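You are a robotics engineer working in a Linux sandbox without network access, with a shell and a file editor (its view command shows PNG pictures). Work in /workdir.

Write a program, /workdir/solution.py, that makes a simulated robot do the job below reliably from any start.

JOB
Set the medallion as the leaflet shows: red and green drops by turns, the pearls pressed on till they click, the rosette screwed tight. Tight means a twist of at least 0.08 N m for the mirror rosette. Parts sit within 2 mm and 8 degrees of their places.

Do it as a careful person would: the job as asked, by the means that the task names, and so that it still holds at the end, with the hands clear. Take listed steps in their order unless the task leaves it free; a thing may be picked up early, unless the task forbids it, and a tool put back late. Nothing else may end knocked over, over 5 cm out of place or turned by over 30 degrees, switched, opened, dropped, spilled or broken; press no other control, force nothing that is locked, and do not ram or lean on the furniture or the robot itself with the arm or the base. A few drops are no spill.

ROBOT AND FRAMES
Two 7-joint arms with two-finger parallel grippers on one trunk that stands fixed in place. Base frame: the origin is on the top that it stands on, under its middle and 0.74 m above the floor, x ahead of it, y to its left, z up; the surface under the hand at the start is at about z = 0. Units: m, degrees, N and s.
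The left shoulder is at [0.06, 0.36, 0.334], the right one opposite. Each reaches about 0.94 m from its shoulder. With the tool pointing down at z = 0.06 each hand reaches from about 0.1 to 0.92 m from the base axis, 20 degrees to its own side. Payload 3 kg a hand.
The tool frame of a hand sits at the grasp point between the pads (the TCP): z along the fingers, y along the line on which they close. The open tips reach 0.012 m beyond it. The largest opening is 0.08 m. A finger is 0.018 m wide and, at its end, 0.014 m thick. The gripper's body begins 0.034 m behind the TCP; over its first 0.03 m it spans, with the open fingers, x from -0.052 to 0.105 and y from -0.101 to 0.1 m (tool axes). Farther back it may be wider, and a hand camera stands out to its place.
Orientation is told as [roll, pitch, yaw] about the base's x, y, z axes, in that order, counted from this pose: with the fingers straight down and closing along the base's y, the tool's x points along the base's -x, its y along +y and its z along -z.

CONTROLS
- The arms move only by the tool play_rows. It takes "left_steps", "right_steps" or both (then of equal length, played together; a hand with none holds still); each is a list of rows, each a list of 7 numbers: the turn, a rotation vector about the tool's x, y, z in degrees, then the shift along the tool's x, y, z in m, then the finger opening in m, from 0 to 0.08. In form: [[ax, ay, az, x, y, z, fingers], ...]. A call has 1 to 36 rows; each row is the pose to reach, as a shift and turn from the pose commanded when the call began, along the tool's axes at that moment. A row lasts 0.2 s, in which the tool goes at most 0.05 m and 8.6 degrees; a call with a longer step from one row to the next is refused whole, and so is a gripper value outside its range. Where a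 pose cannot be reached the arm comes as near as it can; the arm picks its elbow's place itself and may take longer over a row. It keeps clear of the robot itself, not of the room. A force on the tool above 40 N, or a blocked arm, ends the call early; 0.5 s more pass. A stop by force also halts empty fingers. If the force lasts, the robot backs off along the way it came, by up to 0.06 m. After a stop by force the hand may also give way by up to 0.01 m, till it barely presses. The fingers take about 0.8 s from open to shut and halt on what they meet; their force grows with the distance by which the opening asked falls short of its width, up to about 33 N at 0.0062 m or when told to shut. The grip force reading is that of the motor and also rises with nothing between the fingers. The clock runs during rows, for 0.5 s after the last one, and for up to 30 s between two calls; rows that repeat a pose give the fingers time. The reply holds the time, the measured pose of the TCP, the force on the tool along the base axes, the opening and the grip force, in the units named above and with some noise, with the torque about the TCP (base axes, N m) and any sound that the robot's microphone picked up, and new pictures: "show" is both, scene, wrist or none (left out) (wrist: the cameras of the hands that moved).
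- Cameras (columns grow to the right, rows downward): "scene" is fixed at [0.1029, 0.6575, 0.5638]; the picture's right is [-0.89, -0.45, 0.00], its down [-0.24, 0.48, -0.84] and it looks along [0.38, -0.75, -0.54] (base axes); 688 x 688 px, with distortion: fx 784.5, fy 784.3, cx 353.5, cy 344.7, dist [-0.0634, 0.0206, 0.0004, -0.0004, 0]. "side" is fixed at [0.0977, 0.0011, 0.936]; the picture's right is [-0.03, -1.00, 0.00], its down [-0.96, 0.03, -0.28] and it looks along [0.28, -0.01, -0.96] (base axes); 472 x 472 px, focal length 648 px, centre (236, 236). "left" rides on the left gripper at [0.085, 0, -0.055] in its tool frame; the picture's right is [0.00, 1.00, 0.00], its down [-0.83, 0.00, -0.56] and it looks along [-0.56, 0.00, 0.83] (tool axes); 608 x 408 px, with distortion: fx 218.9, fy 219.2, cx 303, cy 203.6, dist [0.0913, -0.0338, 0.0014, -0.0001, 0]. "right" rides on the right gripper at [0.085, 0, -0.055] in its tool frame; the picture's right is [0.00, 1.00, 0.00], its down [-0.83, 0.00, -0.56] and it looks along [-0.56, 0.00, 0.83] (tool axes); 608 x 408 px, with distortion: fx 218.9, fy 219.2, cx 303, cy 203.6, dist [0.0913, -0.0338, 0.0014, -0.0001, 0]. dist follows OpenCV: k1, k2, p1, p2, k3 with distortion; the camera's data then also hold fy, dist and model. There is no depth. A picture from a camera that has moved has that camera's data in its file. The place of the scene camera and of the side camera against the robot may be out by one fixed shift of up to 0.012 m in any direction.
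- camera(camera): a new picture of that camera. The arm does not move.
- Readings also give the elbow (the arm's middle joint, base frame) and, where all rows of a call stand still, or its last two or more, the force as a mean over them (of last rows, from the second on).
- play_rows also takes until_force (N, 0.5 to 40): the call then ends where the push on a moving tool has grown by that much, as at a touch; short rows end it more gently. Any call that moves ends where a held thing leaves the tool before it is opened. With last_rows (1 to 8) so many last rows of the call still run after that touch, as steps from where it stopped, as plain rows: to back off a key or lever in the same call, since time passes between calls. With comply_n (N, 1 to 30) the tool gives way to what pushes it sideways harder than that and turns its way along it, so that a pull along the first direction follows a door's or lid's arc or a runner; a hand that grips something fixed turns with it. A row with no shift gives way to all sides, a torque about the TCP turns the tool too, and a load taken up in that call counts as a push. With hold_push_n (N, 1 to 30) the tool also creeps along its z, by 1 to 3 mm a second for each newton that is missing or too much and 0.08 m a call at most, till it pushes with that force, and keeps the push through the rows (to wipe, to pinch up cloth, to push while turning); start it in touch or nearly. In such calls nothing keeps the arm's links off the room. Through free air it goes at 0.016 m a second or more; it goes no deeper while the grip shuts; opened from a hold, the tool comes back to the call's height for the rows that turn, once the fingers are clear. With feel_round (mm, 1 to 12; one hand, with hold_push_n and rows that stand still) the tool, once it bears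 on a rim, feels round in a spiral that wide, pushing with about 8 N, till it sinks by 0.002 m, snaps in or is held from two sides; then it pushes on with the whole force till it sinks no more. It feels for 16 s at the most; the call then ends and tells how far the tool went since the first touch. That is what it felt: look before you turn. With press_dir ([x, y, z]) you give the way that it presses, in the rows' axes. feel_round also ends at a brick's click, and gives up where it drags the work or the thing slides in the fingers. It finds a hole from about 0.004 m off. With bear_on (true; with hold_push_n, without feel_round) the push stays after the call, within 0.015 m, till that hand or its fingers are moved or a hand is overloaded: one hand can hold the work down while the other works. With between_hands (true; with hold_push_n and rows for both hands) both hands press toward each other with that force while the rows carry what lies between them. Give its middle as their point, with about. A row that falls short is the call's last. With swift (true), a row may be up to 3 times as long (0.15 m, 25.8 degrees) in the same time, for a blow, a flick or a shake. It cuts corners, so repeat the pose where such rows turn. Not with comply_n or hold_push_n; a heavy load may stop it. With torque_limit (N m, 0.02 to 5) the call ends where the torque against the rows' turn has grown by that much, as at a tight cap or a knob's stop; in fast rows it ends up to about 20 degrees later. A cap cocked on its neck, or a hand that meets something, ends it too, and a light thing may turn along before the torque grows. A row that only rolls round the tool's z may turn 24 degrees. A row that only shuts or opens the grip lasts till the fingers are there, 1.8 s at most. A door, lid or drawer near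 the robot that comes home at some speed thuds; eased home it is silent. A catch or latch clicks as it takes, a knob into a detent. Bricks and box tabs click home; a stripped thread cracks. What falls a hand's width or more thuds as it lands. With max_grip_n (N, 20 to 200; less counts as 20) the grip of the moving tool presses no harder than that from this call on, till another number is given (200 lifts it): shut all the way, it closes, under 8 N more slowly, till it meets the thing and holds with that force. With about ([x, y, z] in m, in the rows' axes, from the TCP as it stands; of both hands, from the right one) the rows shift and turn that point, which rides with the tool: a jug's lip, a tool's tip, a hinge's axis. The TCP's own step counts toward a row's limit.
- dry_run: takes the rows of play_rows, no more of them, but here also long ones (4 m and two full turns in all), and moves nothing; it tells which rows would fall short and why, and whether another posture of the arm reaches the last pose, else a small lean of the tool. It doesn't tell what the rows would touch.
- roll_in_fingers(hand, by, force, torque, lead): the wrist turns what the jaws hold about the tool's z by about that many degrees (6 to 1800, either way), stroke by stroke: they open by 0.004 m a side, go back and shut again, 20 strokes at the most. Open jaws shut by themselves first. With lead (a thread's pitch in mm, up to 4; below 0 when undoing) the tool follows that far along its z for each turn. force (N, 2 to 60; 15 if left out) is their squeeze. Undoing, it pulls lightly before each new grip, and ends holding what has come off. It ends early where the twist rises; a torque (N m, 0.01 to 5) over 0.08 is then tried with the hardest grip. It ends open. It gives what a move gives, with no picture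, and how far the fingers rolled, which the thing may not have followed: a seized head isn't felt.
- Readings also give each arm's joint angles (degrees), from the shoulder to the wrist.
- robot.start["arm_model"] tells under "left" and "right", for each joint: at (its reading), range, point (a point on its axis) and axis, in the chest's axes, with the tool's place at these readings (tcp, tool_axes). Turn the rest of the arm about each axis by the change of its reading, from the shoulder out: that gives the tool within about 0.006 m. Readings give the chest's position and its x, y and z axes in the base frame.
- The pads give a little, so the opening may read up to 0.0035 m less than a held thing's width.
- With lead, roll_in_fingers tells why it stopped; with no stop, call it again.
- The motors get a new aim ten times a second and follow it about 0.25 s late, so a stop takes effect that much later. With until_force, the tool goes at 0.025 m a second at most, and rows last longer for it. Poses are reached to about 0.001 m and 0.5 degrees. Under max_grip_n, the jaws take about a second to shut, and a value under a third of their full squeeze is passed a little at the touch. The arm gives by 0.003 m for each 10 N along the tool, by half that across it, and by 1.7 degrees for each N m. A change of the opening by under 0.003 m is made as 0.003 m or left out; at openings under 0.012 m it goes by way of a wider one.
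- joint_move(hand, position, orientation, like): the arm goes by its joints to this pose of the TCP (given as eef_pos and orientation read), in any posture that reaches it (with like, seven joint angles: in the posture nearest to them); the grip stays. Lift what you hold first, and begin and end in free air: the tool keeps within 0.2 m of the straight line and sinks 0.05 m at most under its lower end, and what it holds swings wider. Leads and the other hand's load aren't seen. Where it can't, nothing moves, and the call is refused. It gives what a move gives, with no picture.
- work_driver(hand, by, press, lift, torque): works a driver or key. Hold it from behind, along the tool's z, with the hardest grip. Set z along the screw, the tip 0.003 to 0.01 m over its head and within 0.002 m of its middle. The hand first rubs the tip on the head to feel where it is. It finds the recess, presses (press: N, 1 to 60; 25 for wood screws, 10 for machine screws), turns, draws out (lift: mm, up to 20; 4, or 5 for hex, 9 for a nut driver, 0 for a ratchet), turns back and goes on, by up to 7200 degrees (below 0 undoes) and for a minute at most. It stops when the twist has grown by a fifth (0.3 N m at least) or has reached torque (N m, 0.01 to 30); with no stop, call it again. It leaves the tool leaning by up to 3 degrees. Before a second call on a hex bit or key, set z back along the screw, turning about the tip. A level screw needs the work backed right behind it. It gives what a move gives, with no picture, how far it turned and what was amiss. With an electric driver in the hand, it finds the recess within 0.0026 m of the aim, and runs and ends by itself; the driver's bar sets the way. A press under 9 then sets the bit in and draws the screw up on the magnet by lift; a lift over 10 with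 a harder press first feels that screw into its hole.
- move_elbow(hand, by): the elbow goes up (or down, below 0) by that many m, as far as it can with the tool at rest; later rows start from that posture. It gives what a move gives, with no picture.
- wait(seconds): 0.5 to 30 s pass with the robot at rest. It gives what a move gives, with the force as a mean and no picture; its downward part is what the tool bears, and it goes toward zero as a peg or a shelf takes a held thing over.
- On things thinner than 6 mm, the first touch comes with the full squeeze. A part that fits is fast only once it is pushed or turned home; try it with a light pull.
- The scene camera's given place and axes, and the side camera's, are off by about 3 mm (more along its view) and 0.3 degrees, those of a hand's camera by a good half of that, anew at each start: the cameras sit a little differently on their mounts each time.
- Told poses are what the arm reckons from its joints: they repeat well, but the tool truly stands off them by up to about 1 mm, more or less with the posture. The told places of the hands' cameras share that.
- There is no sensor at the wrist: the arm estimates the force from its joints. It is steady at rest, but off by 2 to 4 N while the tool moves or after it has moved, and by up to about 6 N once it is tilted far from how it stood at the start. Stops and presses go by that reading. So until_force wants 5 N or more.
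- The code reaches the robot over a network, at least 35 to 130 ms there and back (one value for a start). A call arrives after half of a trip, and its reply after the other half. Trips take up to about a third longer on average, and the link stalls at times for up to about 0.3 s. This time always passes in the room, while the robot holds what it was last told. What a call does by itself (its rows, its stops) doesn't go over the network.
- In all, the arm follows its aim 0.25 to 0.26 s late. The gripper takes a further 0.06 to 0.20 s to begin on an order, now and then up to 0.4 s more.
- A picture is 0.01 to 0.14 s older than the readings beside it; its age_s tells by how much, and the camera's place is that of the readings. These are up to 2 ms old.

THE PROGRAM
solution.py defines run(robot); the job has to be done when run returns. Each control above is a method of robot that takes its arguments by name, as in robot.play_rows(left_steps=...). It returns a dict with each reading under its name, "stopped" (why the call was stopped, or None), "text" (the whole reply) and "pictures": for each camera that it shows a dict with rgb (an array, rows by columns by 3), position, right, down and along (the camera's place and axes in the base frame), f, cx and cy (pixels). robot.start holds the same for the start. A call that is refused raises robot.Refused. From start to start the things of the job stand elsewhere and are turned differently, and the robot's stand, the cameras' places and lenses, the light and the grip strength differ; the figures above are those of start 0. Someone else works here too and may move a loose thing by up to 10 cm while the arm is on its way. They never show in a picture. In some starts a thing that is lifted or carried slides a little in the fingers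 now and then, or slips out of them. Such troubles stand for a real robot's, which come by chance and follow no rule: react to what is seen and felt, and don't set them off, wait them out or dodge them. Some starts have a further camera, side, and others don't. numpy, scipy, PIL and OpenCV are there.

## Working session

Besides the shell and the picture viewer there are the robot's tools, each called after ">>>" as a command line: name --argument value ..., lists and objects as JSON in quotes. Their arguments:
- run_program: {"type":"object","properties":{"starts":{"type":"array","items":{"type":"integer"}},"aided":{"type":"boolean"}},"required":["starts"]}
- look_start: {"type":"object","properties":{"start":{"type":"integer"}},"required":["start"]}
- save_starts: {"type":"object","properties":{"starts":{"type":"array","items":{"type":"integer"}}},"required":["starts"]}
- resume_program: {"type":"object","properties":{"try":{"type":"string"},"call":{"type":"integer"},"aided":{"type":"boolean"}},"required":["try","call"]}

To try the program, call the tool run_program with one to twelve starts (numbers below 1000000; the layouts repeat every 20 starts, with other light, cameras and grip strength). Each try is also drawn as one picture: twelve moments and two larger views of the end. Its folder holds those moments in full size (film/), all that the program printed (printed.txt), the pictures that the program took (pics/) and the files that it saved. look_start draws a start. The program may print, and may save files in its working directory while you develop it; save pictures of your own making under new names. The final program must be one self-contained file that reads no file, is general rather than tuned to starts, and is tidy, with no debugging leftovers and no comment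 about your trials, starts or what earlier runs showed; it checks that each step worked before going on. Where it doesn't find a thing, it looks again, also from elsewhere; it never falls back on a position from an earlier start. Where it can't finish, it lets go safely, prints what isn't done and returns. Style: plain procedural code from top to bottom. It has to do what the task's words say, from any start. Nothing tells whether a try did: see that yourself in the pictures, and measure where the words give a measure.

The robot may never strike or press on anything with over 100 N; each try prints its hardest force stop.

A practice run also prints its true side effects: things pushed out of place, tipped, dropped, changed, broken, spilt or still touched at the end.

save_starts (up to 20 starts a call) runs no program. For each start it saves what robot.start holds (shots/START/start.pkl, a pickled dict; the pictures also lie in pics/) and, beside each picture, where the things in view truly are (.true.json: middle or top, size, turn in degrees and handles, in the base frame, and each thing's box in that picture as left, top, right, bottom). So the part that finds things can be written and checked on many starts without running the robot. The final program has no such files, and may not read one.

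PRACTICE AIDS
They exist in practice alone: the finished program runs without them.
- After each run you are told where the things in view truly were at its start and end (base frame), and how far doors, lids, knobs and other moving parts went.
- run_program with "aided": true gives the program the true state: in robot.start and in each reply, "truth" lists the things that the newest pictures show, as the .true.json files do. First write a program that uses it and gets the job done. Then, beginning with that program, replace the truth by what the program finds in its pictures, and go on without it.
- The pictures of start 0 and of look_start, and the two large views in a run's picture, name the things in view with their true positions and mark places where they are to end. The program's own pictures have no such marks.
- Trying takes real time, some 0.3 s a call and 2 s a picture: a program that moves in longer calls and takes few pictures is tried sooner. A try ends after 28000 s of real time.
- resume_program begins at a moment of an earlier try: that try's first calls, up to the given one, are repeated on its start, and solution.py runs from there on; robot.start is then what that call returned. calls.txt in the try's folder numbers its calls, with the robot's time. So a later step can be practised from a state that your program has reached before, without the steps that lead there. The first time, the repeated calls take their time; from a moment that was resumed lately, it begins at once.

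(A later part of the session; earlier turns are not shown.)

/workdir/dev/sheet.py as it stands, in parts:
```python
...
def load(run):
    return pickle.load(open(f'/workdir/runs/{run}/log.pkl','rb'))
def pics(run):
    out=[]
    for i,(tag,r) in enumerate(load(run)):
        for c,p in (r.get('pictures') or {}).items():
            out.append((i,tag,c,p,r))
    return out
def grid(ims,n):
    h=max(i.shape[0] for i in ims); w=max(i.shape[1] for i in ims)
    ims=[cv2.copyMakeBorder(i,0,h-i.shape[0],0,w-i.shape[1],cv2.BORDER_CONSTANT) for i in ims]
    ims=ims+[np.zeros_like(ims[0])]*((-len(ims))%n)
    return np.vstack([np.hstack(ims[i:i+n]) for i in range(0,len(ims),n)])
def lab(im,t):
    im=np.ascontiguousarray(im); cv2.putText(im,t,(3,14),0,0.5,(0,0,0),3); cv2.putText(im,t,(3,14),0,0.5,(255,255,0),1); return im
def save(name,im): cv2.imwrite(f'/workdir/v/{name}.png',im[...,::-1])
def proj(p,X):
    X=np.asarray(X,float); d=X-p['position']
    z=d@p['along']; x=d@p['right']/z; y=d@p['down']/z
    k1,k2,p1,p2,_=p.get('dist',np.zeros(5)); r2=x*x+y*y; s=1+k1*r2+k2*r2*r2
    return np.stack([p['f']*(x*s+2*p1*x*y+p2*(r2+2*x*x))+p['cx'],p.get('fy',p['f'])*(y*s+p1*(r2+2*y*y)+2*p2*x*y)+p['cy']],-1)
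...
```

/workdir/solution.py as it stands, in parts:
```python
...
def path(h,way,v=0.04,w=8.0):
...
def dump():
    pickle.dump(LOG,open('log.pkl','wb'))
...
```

```bash
cd /workdir
python - <<'EOF'
import pickle,numpy as np,sys
sys.path.insert(0,'dev')
from sheet import *
st=pickle.load(open('shots/10/start.pkl','rb'))
for h in('left','right'):
    print(h,{k:np.round(v,3).tolist() for k,v in st['arm_model'][h].items() if k in('at','axis','range','tcp')})
print([ (s,np.round(pickle.load(open(f'shots/{s}/start.pkl','rb'))['chest position'],3).tolist()) for s in range(0,20,4)])
for run in ['002_start0','003_start10']:
    for tag,r in load(run)[::3]:
        if 'right_eef_pos' in r: print(run[:3],tag,np.round(r['right_eef_pos'],2),np.round(r['right_orientation']),np.round(r['right_joint angles']))
print(st['pictures']['right'].keys())
import json
print(json.load(open('shots/10/pics/000_side.true.json'))['things'][:2] if 'side' in st['pictures'] else json.load(open('shots/10/pics/000_scene.true.json'))['things'][:2])
for run in ['003_start10','004_start10','005_start10']:
    print(run,[(i,tag,c) for i,tag,c,p,r in pics(run)])
EOF
```

```text
left {'at': [26.65, -24.05, 8.59, 143.65, 4.01, 60.23, 32.51], 'range': [[-164.0, 164.0], [-99.0, 99.0], [-164.0, 164.0], [6.0, 174.0], [-164.0, 164.0], [-33.0, 179.0], [-209.0, 119.0]], 'axis': [[0.0, 0.0, -1.0], [0.448, 0.894, 0.0], [0.364, -0.183, -0.913], [0.565, 0.823, 0.061], [-0.732, 0.466, 0.497], [0.537, 0.843, 0.0], [0.0, -0.0, 1.0]], 'tcp': [0.393, 0.12, -0.004]}
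right {'at': [-1.0, -11.92, 4.45, 132.81, 1.06, 59.05, 2.8], 'range': [[-164.0, 164.0], [-99.0, 99.0], [-164.0, 164.0], [6.0, 174.0], [-164.0, 164.0], [-33.0, 179.0], [-209.0, 119.0]], 'axis': [[0.0, 0.0, 1.0], [0.018, 1.0, 0.0], [-0.206, 0.004, 0.978], [-0.058, 0.998, -0.016], [0.857, 0.042, -0.514], [-0.049, 0.999, -0.0], [0.001, -0.0, -1.0]], 'tcp': [0.535, -0.33, -0.007]}
[(0, [-0.0, 0.0, 0.334]), (4, [0.0, 0.0, 0.334]), (8, [0.0, 0.0, 0.334]), (12, [-0.0, -0.0, 0.334]), (16, [0.0, -0.0, 0.334])]
002  [ 0.37 -0.19  0.33] [0. 0. 0.] [ 23. -36.   6. 152.   4.  64.  26.]
002 leaf [ 0.5  -0.04  0.14] [ -0. -25.   0.] [ -5.  19.  40. 134. -72.  26.  96.]
002 leaf [ 0.55 -0.14  0.23] [  0. -25.   0.] [-26.   1.  49. 142. -36.  17.  55.]
002 frame [ 0.33 -0.04  0.06] [ 0. -0.  0.] [  4.  19.  39. 150. -38.  19.  77.]
002 frame [ 0.37 -0.04  0.07] [  0. -15.   0.] [ 20.  17.  20. 146. -70.  16. 106.]
002 stone [0.38 0.09 0.04] [-0.  0.  0.] [ 22.  36.  30. 123. -37.  30.  80.]
002 ros [ 0.49 -0.15  0.05] [ -0. -10.  -0.] [  3.  24.  16. 141. -57.  12.  73.]
002 pearl [ 0.23 -0.08  0.03] [ 0. -0. -0.] [ 20.  17.  25. 161. -59.   8. 103.]
002 pearl [ 0.23 -0.08  0.03] [ -0.   0. -60.] [ 58.  13.   1. 166.  -0.   1. 119.]
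003  [ 0.36 -0.12  0.25] [-0. -0. -0.] [ 15. -24.  24. 155.  13.  48.  29.]
003  [ 0.36 -0.02  0.25] [ 0.  0. 45.] [ 21. -11.  28. 143.   7.  47.  -1.]
003  [ 0.36 -0.02  0.25] [ 3. -2. 19.] [  2. -16.  46. 145.  19.  46.  14.]
dict_keys(['position', 'right', 'down', 'along', 'f', 'cx', 'cy', 'fy', 'dist', 'model', 'age_s', 'rgb'])
[{'name': 'red drop stone', 'centre': [0.433, 0.062, 0.017], 'size': [0.028, 0.017, 0.013], 'yaw': -109.0, 'tilt': 0, 'foot_top_z': [0.01, 0.023], 'box': [301, 201, 312, 219]}, {'name': 'green drop stone', 'centre': [0.328, -0.331, 0.007], 'size': [0.028, 0.017, 0.013], 'yaw': -117.0, 'tilt': 0, 'foot_top_z': [0.0, 0.013]}]
003_start10 [(1, 'pos', 'left'), (3, 'open0', 'left'), (5, 'open90', 'left'), (7, 'open45', 'left'), (9, 'open-90', 'left'), (11, '16 y90', 'left'), (13, '16 y0', 'left'), (15, '0 y90', 'left'), (16, '0', 'right'), (18, '30 y90', 'left'), (19, '30', 'right'), (21, '30 roll', 'left')]
004_start10 [(1, 'pre', 'right'), (2, 'at', 'right'), (3, 'held', 'right'), (4, 'up', 'right'), (5, 'over', 'right'), (6, 'over', 'right'), (15, 'in', 'right'), (16, 'rel', 'right'), (17, 'after', 'right'), (18, 'pre', 'right'), (19, 'at', 'right'), (20, 'held', 'right'), (21, 'up', 'right'), (23, 'over', 'right'), (37, 'in', 'right'), (38, 'rel', 'right'), (39, 'after', 'right'), (40, 'pre', 'right'), (41, 'at', 'right'), (42, 'held', 'right'), (43, 'up', 'right'), (45, 'over', 'right'), (58, 'in', 'right'), (60, 'rolled', 'right'), (62, 'rolled', 'right'), (63, 'after', 'right')]
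005_start10 [(7, 'pearl', 'right'), (9, 'pearl', 'left'), (10, 'pearl', 'left'), (13, 'pearl', 'left'), (15, 'pearl', 'left'), (73, 'on', 'right'), (74, 'rel', 'right'), (92, 'after', 'right'), (93, 'pre', 'right'), (94, 'at', 'right'), (95, 'held', 'right'), (96, 'up', 'right'), (98, 'stone', 'right'), (100, 'stone', 'left'), (101, 'stone', 'left'), (104, 'stone', 'left'), (106, 'stone', 'left'), (109, 'over', 'right'), (164, 'on', 'right'), (165, 'rel', 'right'), (166, 'after', 'right'), (172, 'ros', 'right'), (174, 'ros', 'left'), (175, 'ros', 'left'), (178, 'ros', 'left'), (180, 'ros', 'left')]
```

```bash
cd /workdir && python - <<'EOF'
import sys; sys.path.insert(0,'dev')
from sheet import *
P={i:p for i,tag,c,p,r in pics('004_start10')}
ims=[lab(P[i]['rgb'].copy(),str(i)) for i in (1,5,17,23,42,63)]
save('a',grid(ims,2))
EOF
```

```text
(no output)
```

View /workdir/v/a.png

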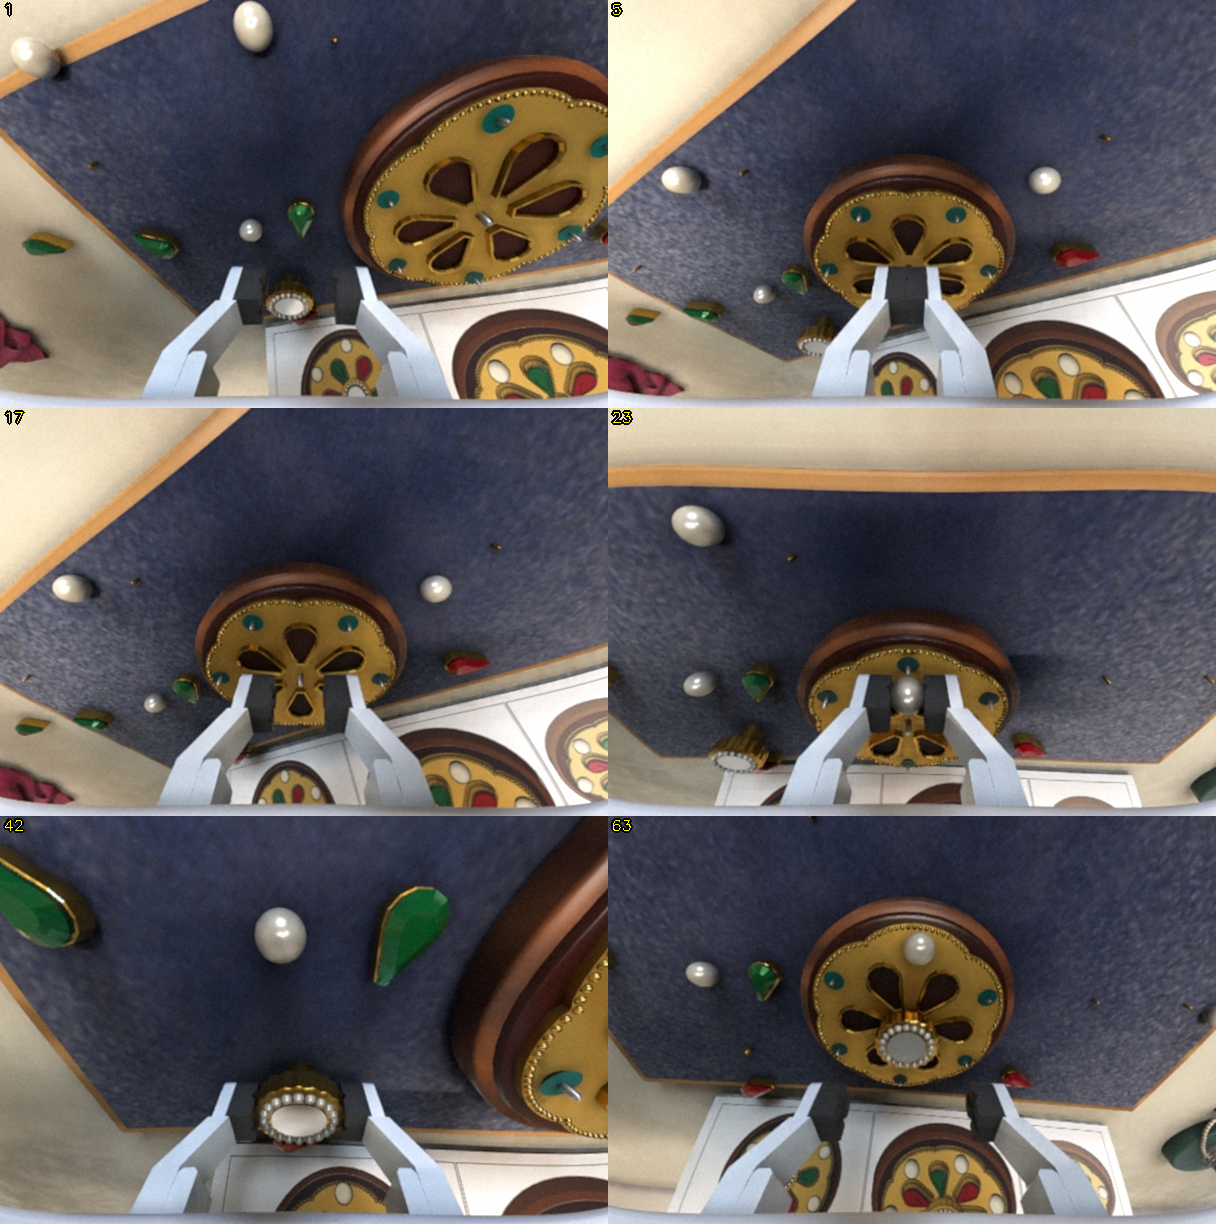

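```bash
cd /workdir && python - <<'EOF'
import sys; sys.path.insert(0,'dev')
from sheet import *
ims=[]
for s in (0,2,5,9,11,14):
    st=pickle.load(open(f'shots/{s}/start.pkl','rb')); p=st['pictures']['scene']
    t=np.arange(-1.0,1.0,0.005); U,V=np.meshgrid(t,np.arange(-0.2,1.1,0.005))
    X=np.stack([0.9-V,-U,0*U],-1); m=proj(p,X).astype(np.float32); z=(X-p['position'])@p['along']
    im=cv2.remap(p['rgb'],m[...,0],m[...,1],cv2.INTER_LINEAR); im[z<0.05]=0
    for y in(-0.8,-0.6,-0.4,0,0.4,0.6,0.8): cv2.line(im,(int((1-y)/0.005),0),(int((1-y)/0.005),8),(255,0,0),1)
    ims.append(lab(im,str(s)))
save('a',grid(ims,3))
EOF
```

```text
(no output)
```

View /workdir/v/a.png

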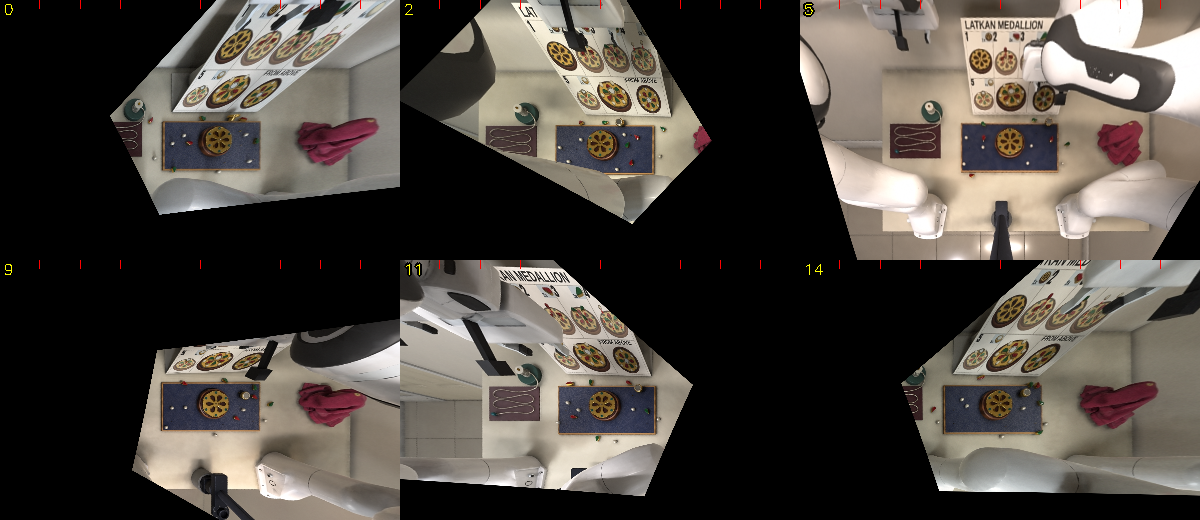

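```bash
mkdir -p /workdir/src && cd /workdir && cat > src/1_base.py <<'EOF'
"""Set the medallion: three red drops, three green drops, six pearls, then the rosette.

Units are metres, degrees and newtons; places are in the base frame unless said otherwise.
A pose is a place p and a matrix R whose columns are the axes.
"""
from types import SimpleNamespace

import cv2
import numpy as np
from scipy.spatial.transform import Rotation

MM = 0.001
UP = np.array([0.0, 0.0, 1.0])
FINGERS_DOWN = np.diag([-1.0, 1.0, -1.0])
SIDE = {"left": 1, "right": -1}
SHOULDER = {"left": np.array([0.06, 0.36]), "right": np.array([0.06, -0.36])}
LENS = np.array([0.085, 0.0, -0.055])

# What is known of the robot and the room; run() fills it.
S = SimpleNamespace()


# ---------------------------------------------------------------- geometry

def unit(v):
    v = np.asarray(v, float)
    return v / np.maximum(np.linalg.norm(v, axis=-1, keepdims=True), 1e-12)


def heading(degrees):
    a = np.radians(degrees)
    return np.stack([np.cos(a), np.sin(a), 0 * a], -1)


def bearing(v):
    return np.degrees(np.arctan2(v[..., 1], v[..., 0]))


def wrap(degrees):
    return (degrees + 180) % 360 - 180


def angle_between(a, b):
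    return np.degrees(np.arccos(np.clip(np.sum(unit(a) * unit(b), -1), -1, 1)))


def turn(rotation_vector):
    return Rotation.from_rotvec(np.radians(rotation_vector)).as_matrix()


def turn_between(R, Q):
    """The rotation vector, along R's axes, that takes R to Q."""
    return Rotation.from_matrix(R.T @ Q).as_rotvec(degrees=True)


def swing(a, b):
    """The shortest rotation vector that takes direction a to direction b."""
    return unit(np.cross(a, b)) * angle_between(a, b)[..., None]


def tool_axes(yaw, pitch=0.0, roll=0.0):
    """Fingers down, turned by yaw; a pitch below zero lowers the camera's side."""
    angles = np.stack(np.broadcast_arrays(roll, pitch, yaw), -1)
    return Rotation.from_euler("xyz", angles, degrees=True).as_matrix() @ FINGERS_DOWN


def lean_and_yaw(R):
    lean = swing(-UP, R[:, 2])
    return lean, bearing((turn(-lean) @ R @ FINGERS_DOWN)[:, 0])


def lattice(*axes):
    return np.stack(np.meshgrid(*axes, indexing="ij"), -1).reshape(-1, len(axes)).astype(float)


def box_skin(low, high, step):
    """Points on the faces of a box."""
    points = lattice(*[np.linspace(a, b, int(np.ceil((b - a) / step)) + 1) for a, b in zip(low, high)])
    return points[(np.isclose(points, low) | np.isclose(points, high)).any(1)]
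EOF
cat > src/3_room.py <<'EOF'


# ---------------------------------------------------------------- the room as a map of heights

MAP_CORNER = np.array([0.0, -0.6])
MAP_SHAPE = (800, 1200)


def hand_points(opening):
    """Points on the hand's skin, in the tool frame."""
    finger = np.vstack([box_skin((-9, 0, -6), (9, 14.5, 12), 3), box_skin((-10, 0, -16), (10, 20, -11), 5),
                        box_skin((-11, 0, -34), (11, 26, -20), 7)]) * MM + [0, opening / 2, 0]
    body = np.vstack([box_skin((-21, -103, -45), (21, 103, -34), 8), box_skin((-32, -104, -100), (32, 104, -42), 16),
                      box_skin((-53, -17, -88), (-28, 17, -44), 12), box_skin((30, -17, -90), (106, 17, -42), 12),
                      box_skin((-55, -55, -280), (55, 55, -110), 55)]) * MM
    return np.vstack([finger, finger * [1, -1, 1], body])


def map_cells(points):
    cells = np.rint((points[..., :2] - MAP_CORNER) / MM).astype(int)
    return np.clip(cells[..., 0], 0, MAP_SHAPE[0] - 1), np.clip(cells[..., 1], 0, MAP_SHAPE[1] - 1)


def raise_outline(heights, outline, top):
    cells = np.rint((outline[:, 1::-1] - MAP_CORNER[::-1]) / MM * 16).astype(np.int32)
    layer = cv2.fillPoly(np.zeros(MAP_SHAPE, np.float32), [cells], float(top), shift=4)
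    np.maximum(heights, layer, out=heights)


def ground_map():
    """Heights of all but the loose parts."""
    heights = S.fixtures.copy()
    raise_points(heights, S.frame.p + FRAME_RELIEF @ S.frame.R.T)
    return heights


def raise_points(heights, points):
    np.maximum.at(heights, map_cells(points), points[:, 2])


def room_map(without=None):
    heights = ground_map()
    for part in S.parts:
        if part is not without and part is not S.held:
            raise_points(heights, part.p + SHAPES[part.kind].skin @ part.R.T)
    return heights


def widened(heights, margin):
    """The map with every thing grown sideways by margin."""
    size = 2 * int(round(margin / MM)) + 1
    return cv2.dilate(heights, cv2.getStructuringElement(cv2.MORPH_ELLIPSE, (size, size)))


def headroom(heights, points):
    """How far each set of points could sink before it meets the map."""
    return (points[..., 2] - heights[map_cells(points)]).min(-1)


def placed(points, p, R):
    """Points of a body at one pose, or at each of many."""
    return points @ np.swapaxes(R, -1, -2) + np.asarray(p)[..., None, :]
EOF
cat > src/4_motion.py <<'EOF'


# ---------------------------------------------------------------- moving the arms

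def measured(hand):
    roll, pitch, yaw = S.reply[hand + "_orientation"]
    return np.array(S.reply[hand + "_eef_pos"]), tool_axes(yaw, pitch, roll)


def rows_for(hand, poses, opening):
    p0, R0 = S.aim[hand]
    return [[*map(float, turn_between(R0, R)), *map(float, R0.T @ (p - p0)), float(opening)] for p, R in poses]


def play(hand, poses, opening=None, **options):
    """Play the poses as rows. True if the hand got to the last one."""
    S.opening[hand] = S.opening[hand] if opening is None else opening
    for first in range(0, len(poses), 36):
        batch = poses[first:first + 36]
        S.reply = S.robot.play_rows(**{hand + "_steps": rows_for(hand, batch, S.opening[hand])}, **options)
        p, R = measured(hand)
        short = np.linalg.norm(p - batch[-1][0]) > 4 * MM or np.linalg.norm(turn_between(R, batch[-1][1])) > 2
        if S.reply["stopped"] or "short" in S.reply["text"] or short:
            S.aim[hand] = p, R
            return False
        S.aim[hand] = batch[-1]
    return True


def line(start, end, step=0.04):
    """Rows along the straight way between two poses."""
    (p, R), (q, Q) = start, end
    rotation = turn_between(R, Q)
    count = int(max(np.linalg.norm(q - p) / step, np.linalg.norm(rotation) / 8)) + 1
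    return [(p + (q - p) * t, R @ turn(rotation * t)) for t in np.arange(1, count + 1) / count]


def move(hand, p, R=None, step=0.04, **options):
    return play(hand, line(S.aim[hand], (p, S.aim[hand][1] if R is None else R), step), **options)


def set_fingers(hand, opening, **options):
    play(hand, [S.aim[hand]], opening, **options)
    return S.reply[hand + "_width"]


def wrist_twist(hand, p, yaw):
    """How far the last joint stands from the middle of its range, roughly."""
    return wrap(SIDE[hand] * (yaw - bearing(p[..., :2] - SHOULDER[hand])) + 70)


def carried_points(hand, opening):
    points = hand_points(max(opening, S.reply[hand + "_width"]))
    if S.held is not None and S.held.hand == hand:
        points = np.vstack([points, placed(SHAPES[S.held.kind].hull, *S.held.in_hand)])
    return points


def route(hand, start, end, points, heights):
    """Rows from pose to pose: up, over whatever stands between, and straight down."""
    (p, R), (q, Q) = start, end
    (lean0, yaw0), (lean1, yaw1) = lean_and_yaw(R), lean_and_yaw(Q)
    sweep = wrap(bearing(q[:2] - SHOULDER[hand]) - bearing(p[:2] - SHOULDER[hand]))
    spin = sweep + SIDE[hand] * (wrist_twist(hand, q, yaw1) - wrist_twist(hand, p, yaw0))
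    count = int(max(np.linalg.norm(q - p) / 0.01, (abs(spin) + np.linalg.norm(lean1 - lean0)) / 2)) // 4 * 4 + 4
    t = np.linspace(0, 1, count + 1)[:, None]
    places = p + (q - p) * t
    axes = turn(lean0 + (lean1 - lean0) * t) @ turn(UP * (yaw0 + spin * t)) @ FINGERS_DOWN
    lowest = places[:, 2] - headroom(heights, placed(points, places, axes)) + 8 * MM
    way = [start]
    for k in range(0, count + 1, 4):
        way.append((np.append(places[k, :2], max(places[k, 2], lowest[max(k - 4, 0):k + 5].max())), axes[k]))
    way.append(end)
    moves = [(a, b) for a, b in zip(way, way[1:]) if np.linalg.norm(a[0] - b[0]) + np.abs(a[1] - b[1]).max() > 1e-6]
    return [row for a, b in moves for row in line(a, b, 0.045)] or [end]


def in_reach(hand, poses):
    """Ask the robot whether it could play these poses from where it stands."""
    picks = np.unique(np.linspace(len(poses) - 1, 0, min(len(poses), 36)).round().astype(int))
    try:
        reply = S.robot.dry_run(**{hand + "_steps": rows_for(hand, [poses[k] for k in picks], S.opening[hand])})
    except S.robot.Refused:
        return False
    return "short" not in reply["text"]


def travel(hand, p, R, opening=None, **options):
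    opening = S.opening[hand] if opening is None else opening
    heights = widened(room_map(), 6 * MM)
    return play(hand, route(hand, S.aim[hand], (p, R), carried_points(hand, opening), heights), opening, **options)
EOF
cat > dev/hook.py <<'EOF'


# ---- dev hook: logs every call
import pickle as _pk, time as _tm
LOG=[]; TAG=['']
class _Spy:
    def __init__(s,r): s.r=r; s.start=r.start; s.Refused=r.Refused; LOG.append(('start','start',{},r.start))
    def __getattr__(s,n):
        f=getattr(s.r,n)
        def g(**kw):
            t=_tm.time(); r=f(**kw); r['real']=_tm.time()-t
            LOG.append((TAG[0],n,{k:v for k,v in kw.items() if not k.endswith('steps')},r))
            ex=[l for l in r['text'].split('\n') if l and not l.startswith(('left','right','chest','t:','every row')) and n!='camera']
            if n=='dry_run' and 'short' in r['text']: ex=[r['text'][:300]]
            if ex: print('      >>',len(LOG)-1,n,' / '.join(ex)[:330])
            return r
        return g
def _dump():
    out=[]
    for tag,n,kw,r in LOG:
        r=dict(r)
        if r.get('pictures'):
            r['pictures']={c:dict(p,rgb=cv2.imencode('.png',p['rgb'])[1]) for c,p in r['pictures'].items()}
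        out.append((tag,n,kw,r))
    _pk.dump(out,open('log.pkl','wb'))
EOF
cat > dev/c1.py <<'EOF'
# data collection with the truth
def _disc(r,z,c=(0,0)):
    g=lattice(np.arange(-r,r+.1,.7),np.arange(-r,r+.1,.7)); g=g[np.hypot(*g.T)<=r]+c
    return np.c_[g,np.full(len(g),z)]*MM
FRAME_RELIEF=np.vstack([_disc(72,24),_disc(58,32)])
SHAPES={k:SimpleNamespace(skin=_disc(r,z)) for k,r,z in[('red',15,12),('green',15,12),('pearl',8,8),('rosette',20,20)]}
def snap(hand): return S.reply['pictures'][hand]
def st(hand,ok):
    p,R=measured(hand)
    print(TAG[0],hand,ok,'t',S.reply['t'],np.round(p,3),np.round((p-S.aim[hand][0])*1e3,1),np.round(S.reply[hand+'_orientation']),np.round(S.reply[hand+'_joint angles']))
def park(hand):
    st(hand,travel(hand,np.array([0.38,SIDE[hand]*0.5,0.35]),tool_axes(0)))
def use(hand):
    if S.hand!=hand: park(S.hand); S.hand=hand
def views(hand,target,avoid=None):
    heights=widened(room_map(),6*MM); pts=hand_points(0.04); best=None
    y0=lean_and_yaw(S.aim[hand][1])[1]
    for yaw in np.arange(-180,180,15.):
        R=tool_axes(yaw)
        ps=target+np.array([[0.015,0.06,-0.095],[0.015,-0.06,-0.095],[0.085,0,-0.095]])@R.T-R@LENS
        lift=np.maximum(0,8*MM-headroom(heights,placed(pts,ps,R)))
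        tw=wrist_twist(hand,ps,yaw)
        reach=np.linalg.norm(ps[:,:2]-SHOULDER[hand],axis=1)
        cost=lift.sum()/0.02+abs(tw[0]-wrist_twist(hand,S.aim[hand][0],y0))/120+max(0,abs(tw).max()-115)/10+max(0,0.36-reach.min())/0.02+max(0,reach.max()-0.74)/0.02
        if avoid is not None and abs(wrap(yaw-avoid))<100: cost+=20
        if best is None or cost<best[0]: best=cost,yaw,ps+lift[:,None]*UP,R
    for p in best[2]: st(hand,travel(hand,p,best[3],0.04,show='wrist'))
    return best[1]
def run(robot):
    S.robot=_Spy(robot); S.reply=robot.start; S.held=None
    S.aim={h:measured(h) for h in SIDE}; S.opening={h:0.08 for h in SIDE}
    S.fixtures=np.zeros(MAP_SHAPE,np.float32); S.parts=[]; S.frame=SimpleNamespace(p=np.array([0.37,0,0.05]),R=np.eye(3))
    T={}
    def learn():
        for t in S.reply.get('truth',[]): T[t['name'],tuple(t['centre'])]=t
    try:
        learn(); TAG[0]='survey'
        park('left'); S.hand='right'
        for hand in('right','left'):
            use(hand)
            for y in (0.22,0.06):
                R=tool_axes(0,-20); st(hand,travel(hand,np.array([0.30,SIDE[hand]*y,0.24])-R@LENS,R,show='wrist')); learn()
        X,Y=np.meshgrid(np.arange(800)*MM,np.arange(1200)*MM-0.6,indexing='ij')
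        todo=[]
        for t in T.values():
            c=np.array(t['centre']); n=t['name']
            if 'frame' in n: S.frame.p=c*[1,1,0]+UP*0.01
            elif 'leaflet' in n:
                f=heading(t['yaw']+90.); u=(X-c[0])*f[0]+(Y-c[1])*f[1]+0.104; v=-(X-c[0])*f[1]+(Y-c[1])*f[0]
                S.fixtures=np.maximum(S.fixtures,np.where(abs(v)<0.215,np.clip(u*1.732,0,0.28),0).astype(np.float32))
            elif 'reel' in n: raise_points(S.fixtures,_disc(52,48)+c*[1,1,0])
            else:
                k=[k for k in SHAPES if k in n.replace('drilled','')and 'thread' not in n]
                if k: S.parts.append(SimpleNamespace(kind=k[0],p=c,R=np.eye(3),t=t))
        S.fixtures[235:476,int((S.frame.p[1]+0.36)/MM):int((S.frame.p[1]+0.84)/MM)]=0.018
        S.fixtures[:,:200]=0.12
        print(len(S.parts),'parts')
        for hand in('left','right'):
            use(hand); TAG[0]='calib'
            for k,yaw in enumerate((0,75,150,225)):
                R=tool_axes(-SIDE[hand]*yaw)
                st(hand,travel(hand,S.frame.p+UP*0.07-R[:,0]*0.03,R,(0.08,0.0,0.08,0.02)[k],show='wrist'))
            mine=[q for q in S.parts if not hasattr(q,'done') and (hand=='right' or (0.36<np.linalg.norm(q.p[:2]-SHOULDER[hand])<0.72 and (q.p[1]>0 or np.linalg.norm(q.p[:2]-SHOULDER['right'])<0.36)))]
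            for q in sorted(mine,key=lambda q:q.p[1]):
                q.done=1; TAG[0]='part %s %s %s %s'%(q.kind,','.join(map(str,q.p)),q.t['yaw'],q.t['tilt'])
                y=views(hand,q.p)
                if q.t['tilt']>3: views(hand,q.p,y)
    finally:
        _dump()
EOF
cat src/1_base.py src/3_room.py src/4_motion.py dev/hook.py dev/c1.py > solution.py && python -c "import solution"
```

```text
(no output)
```

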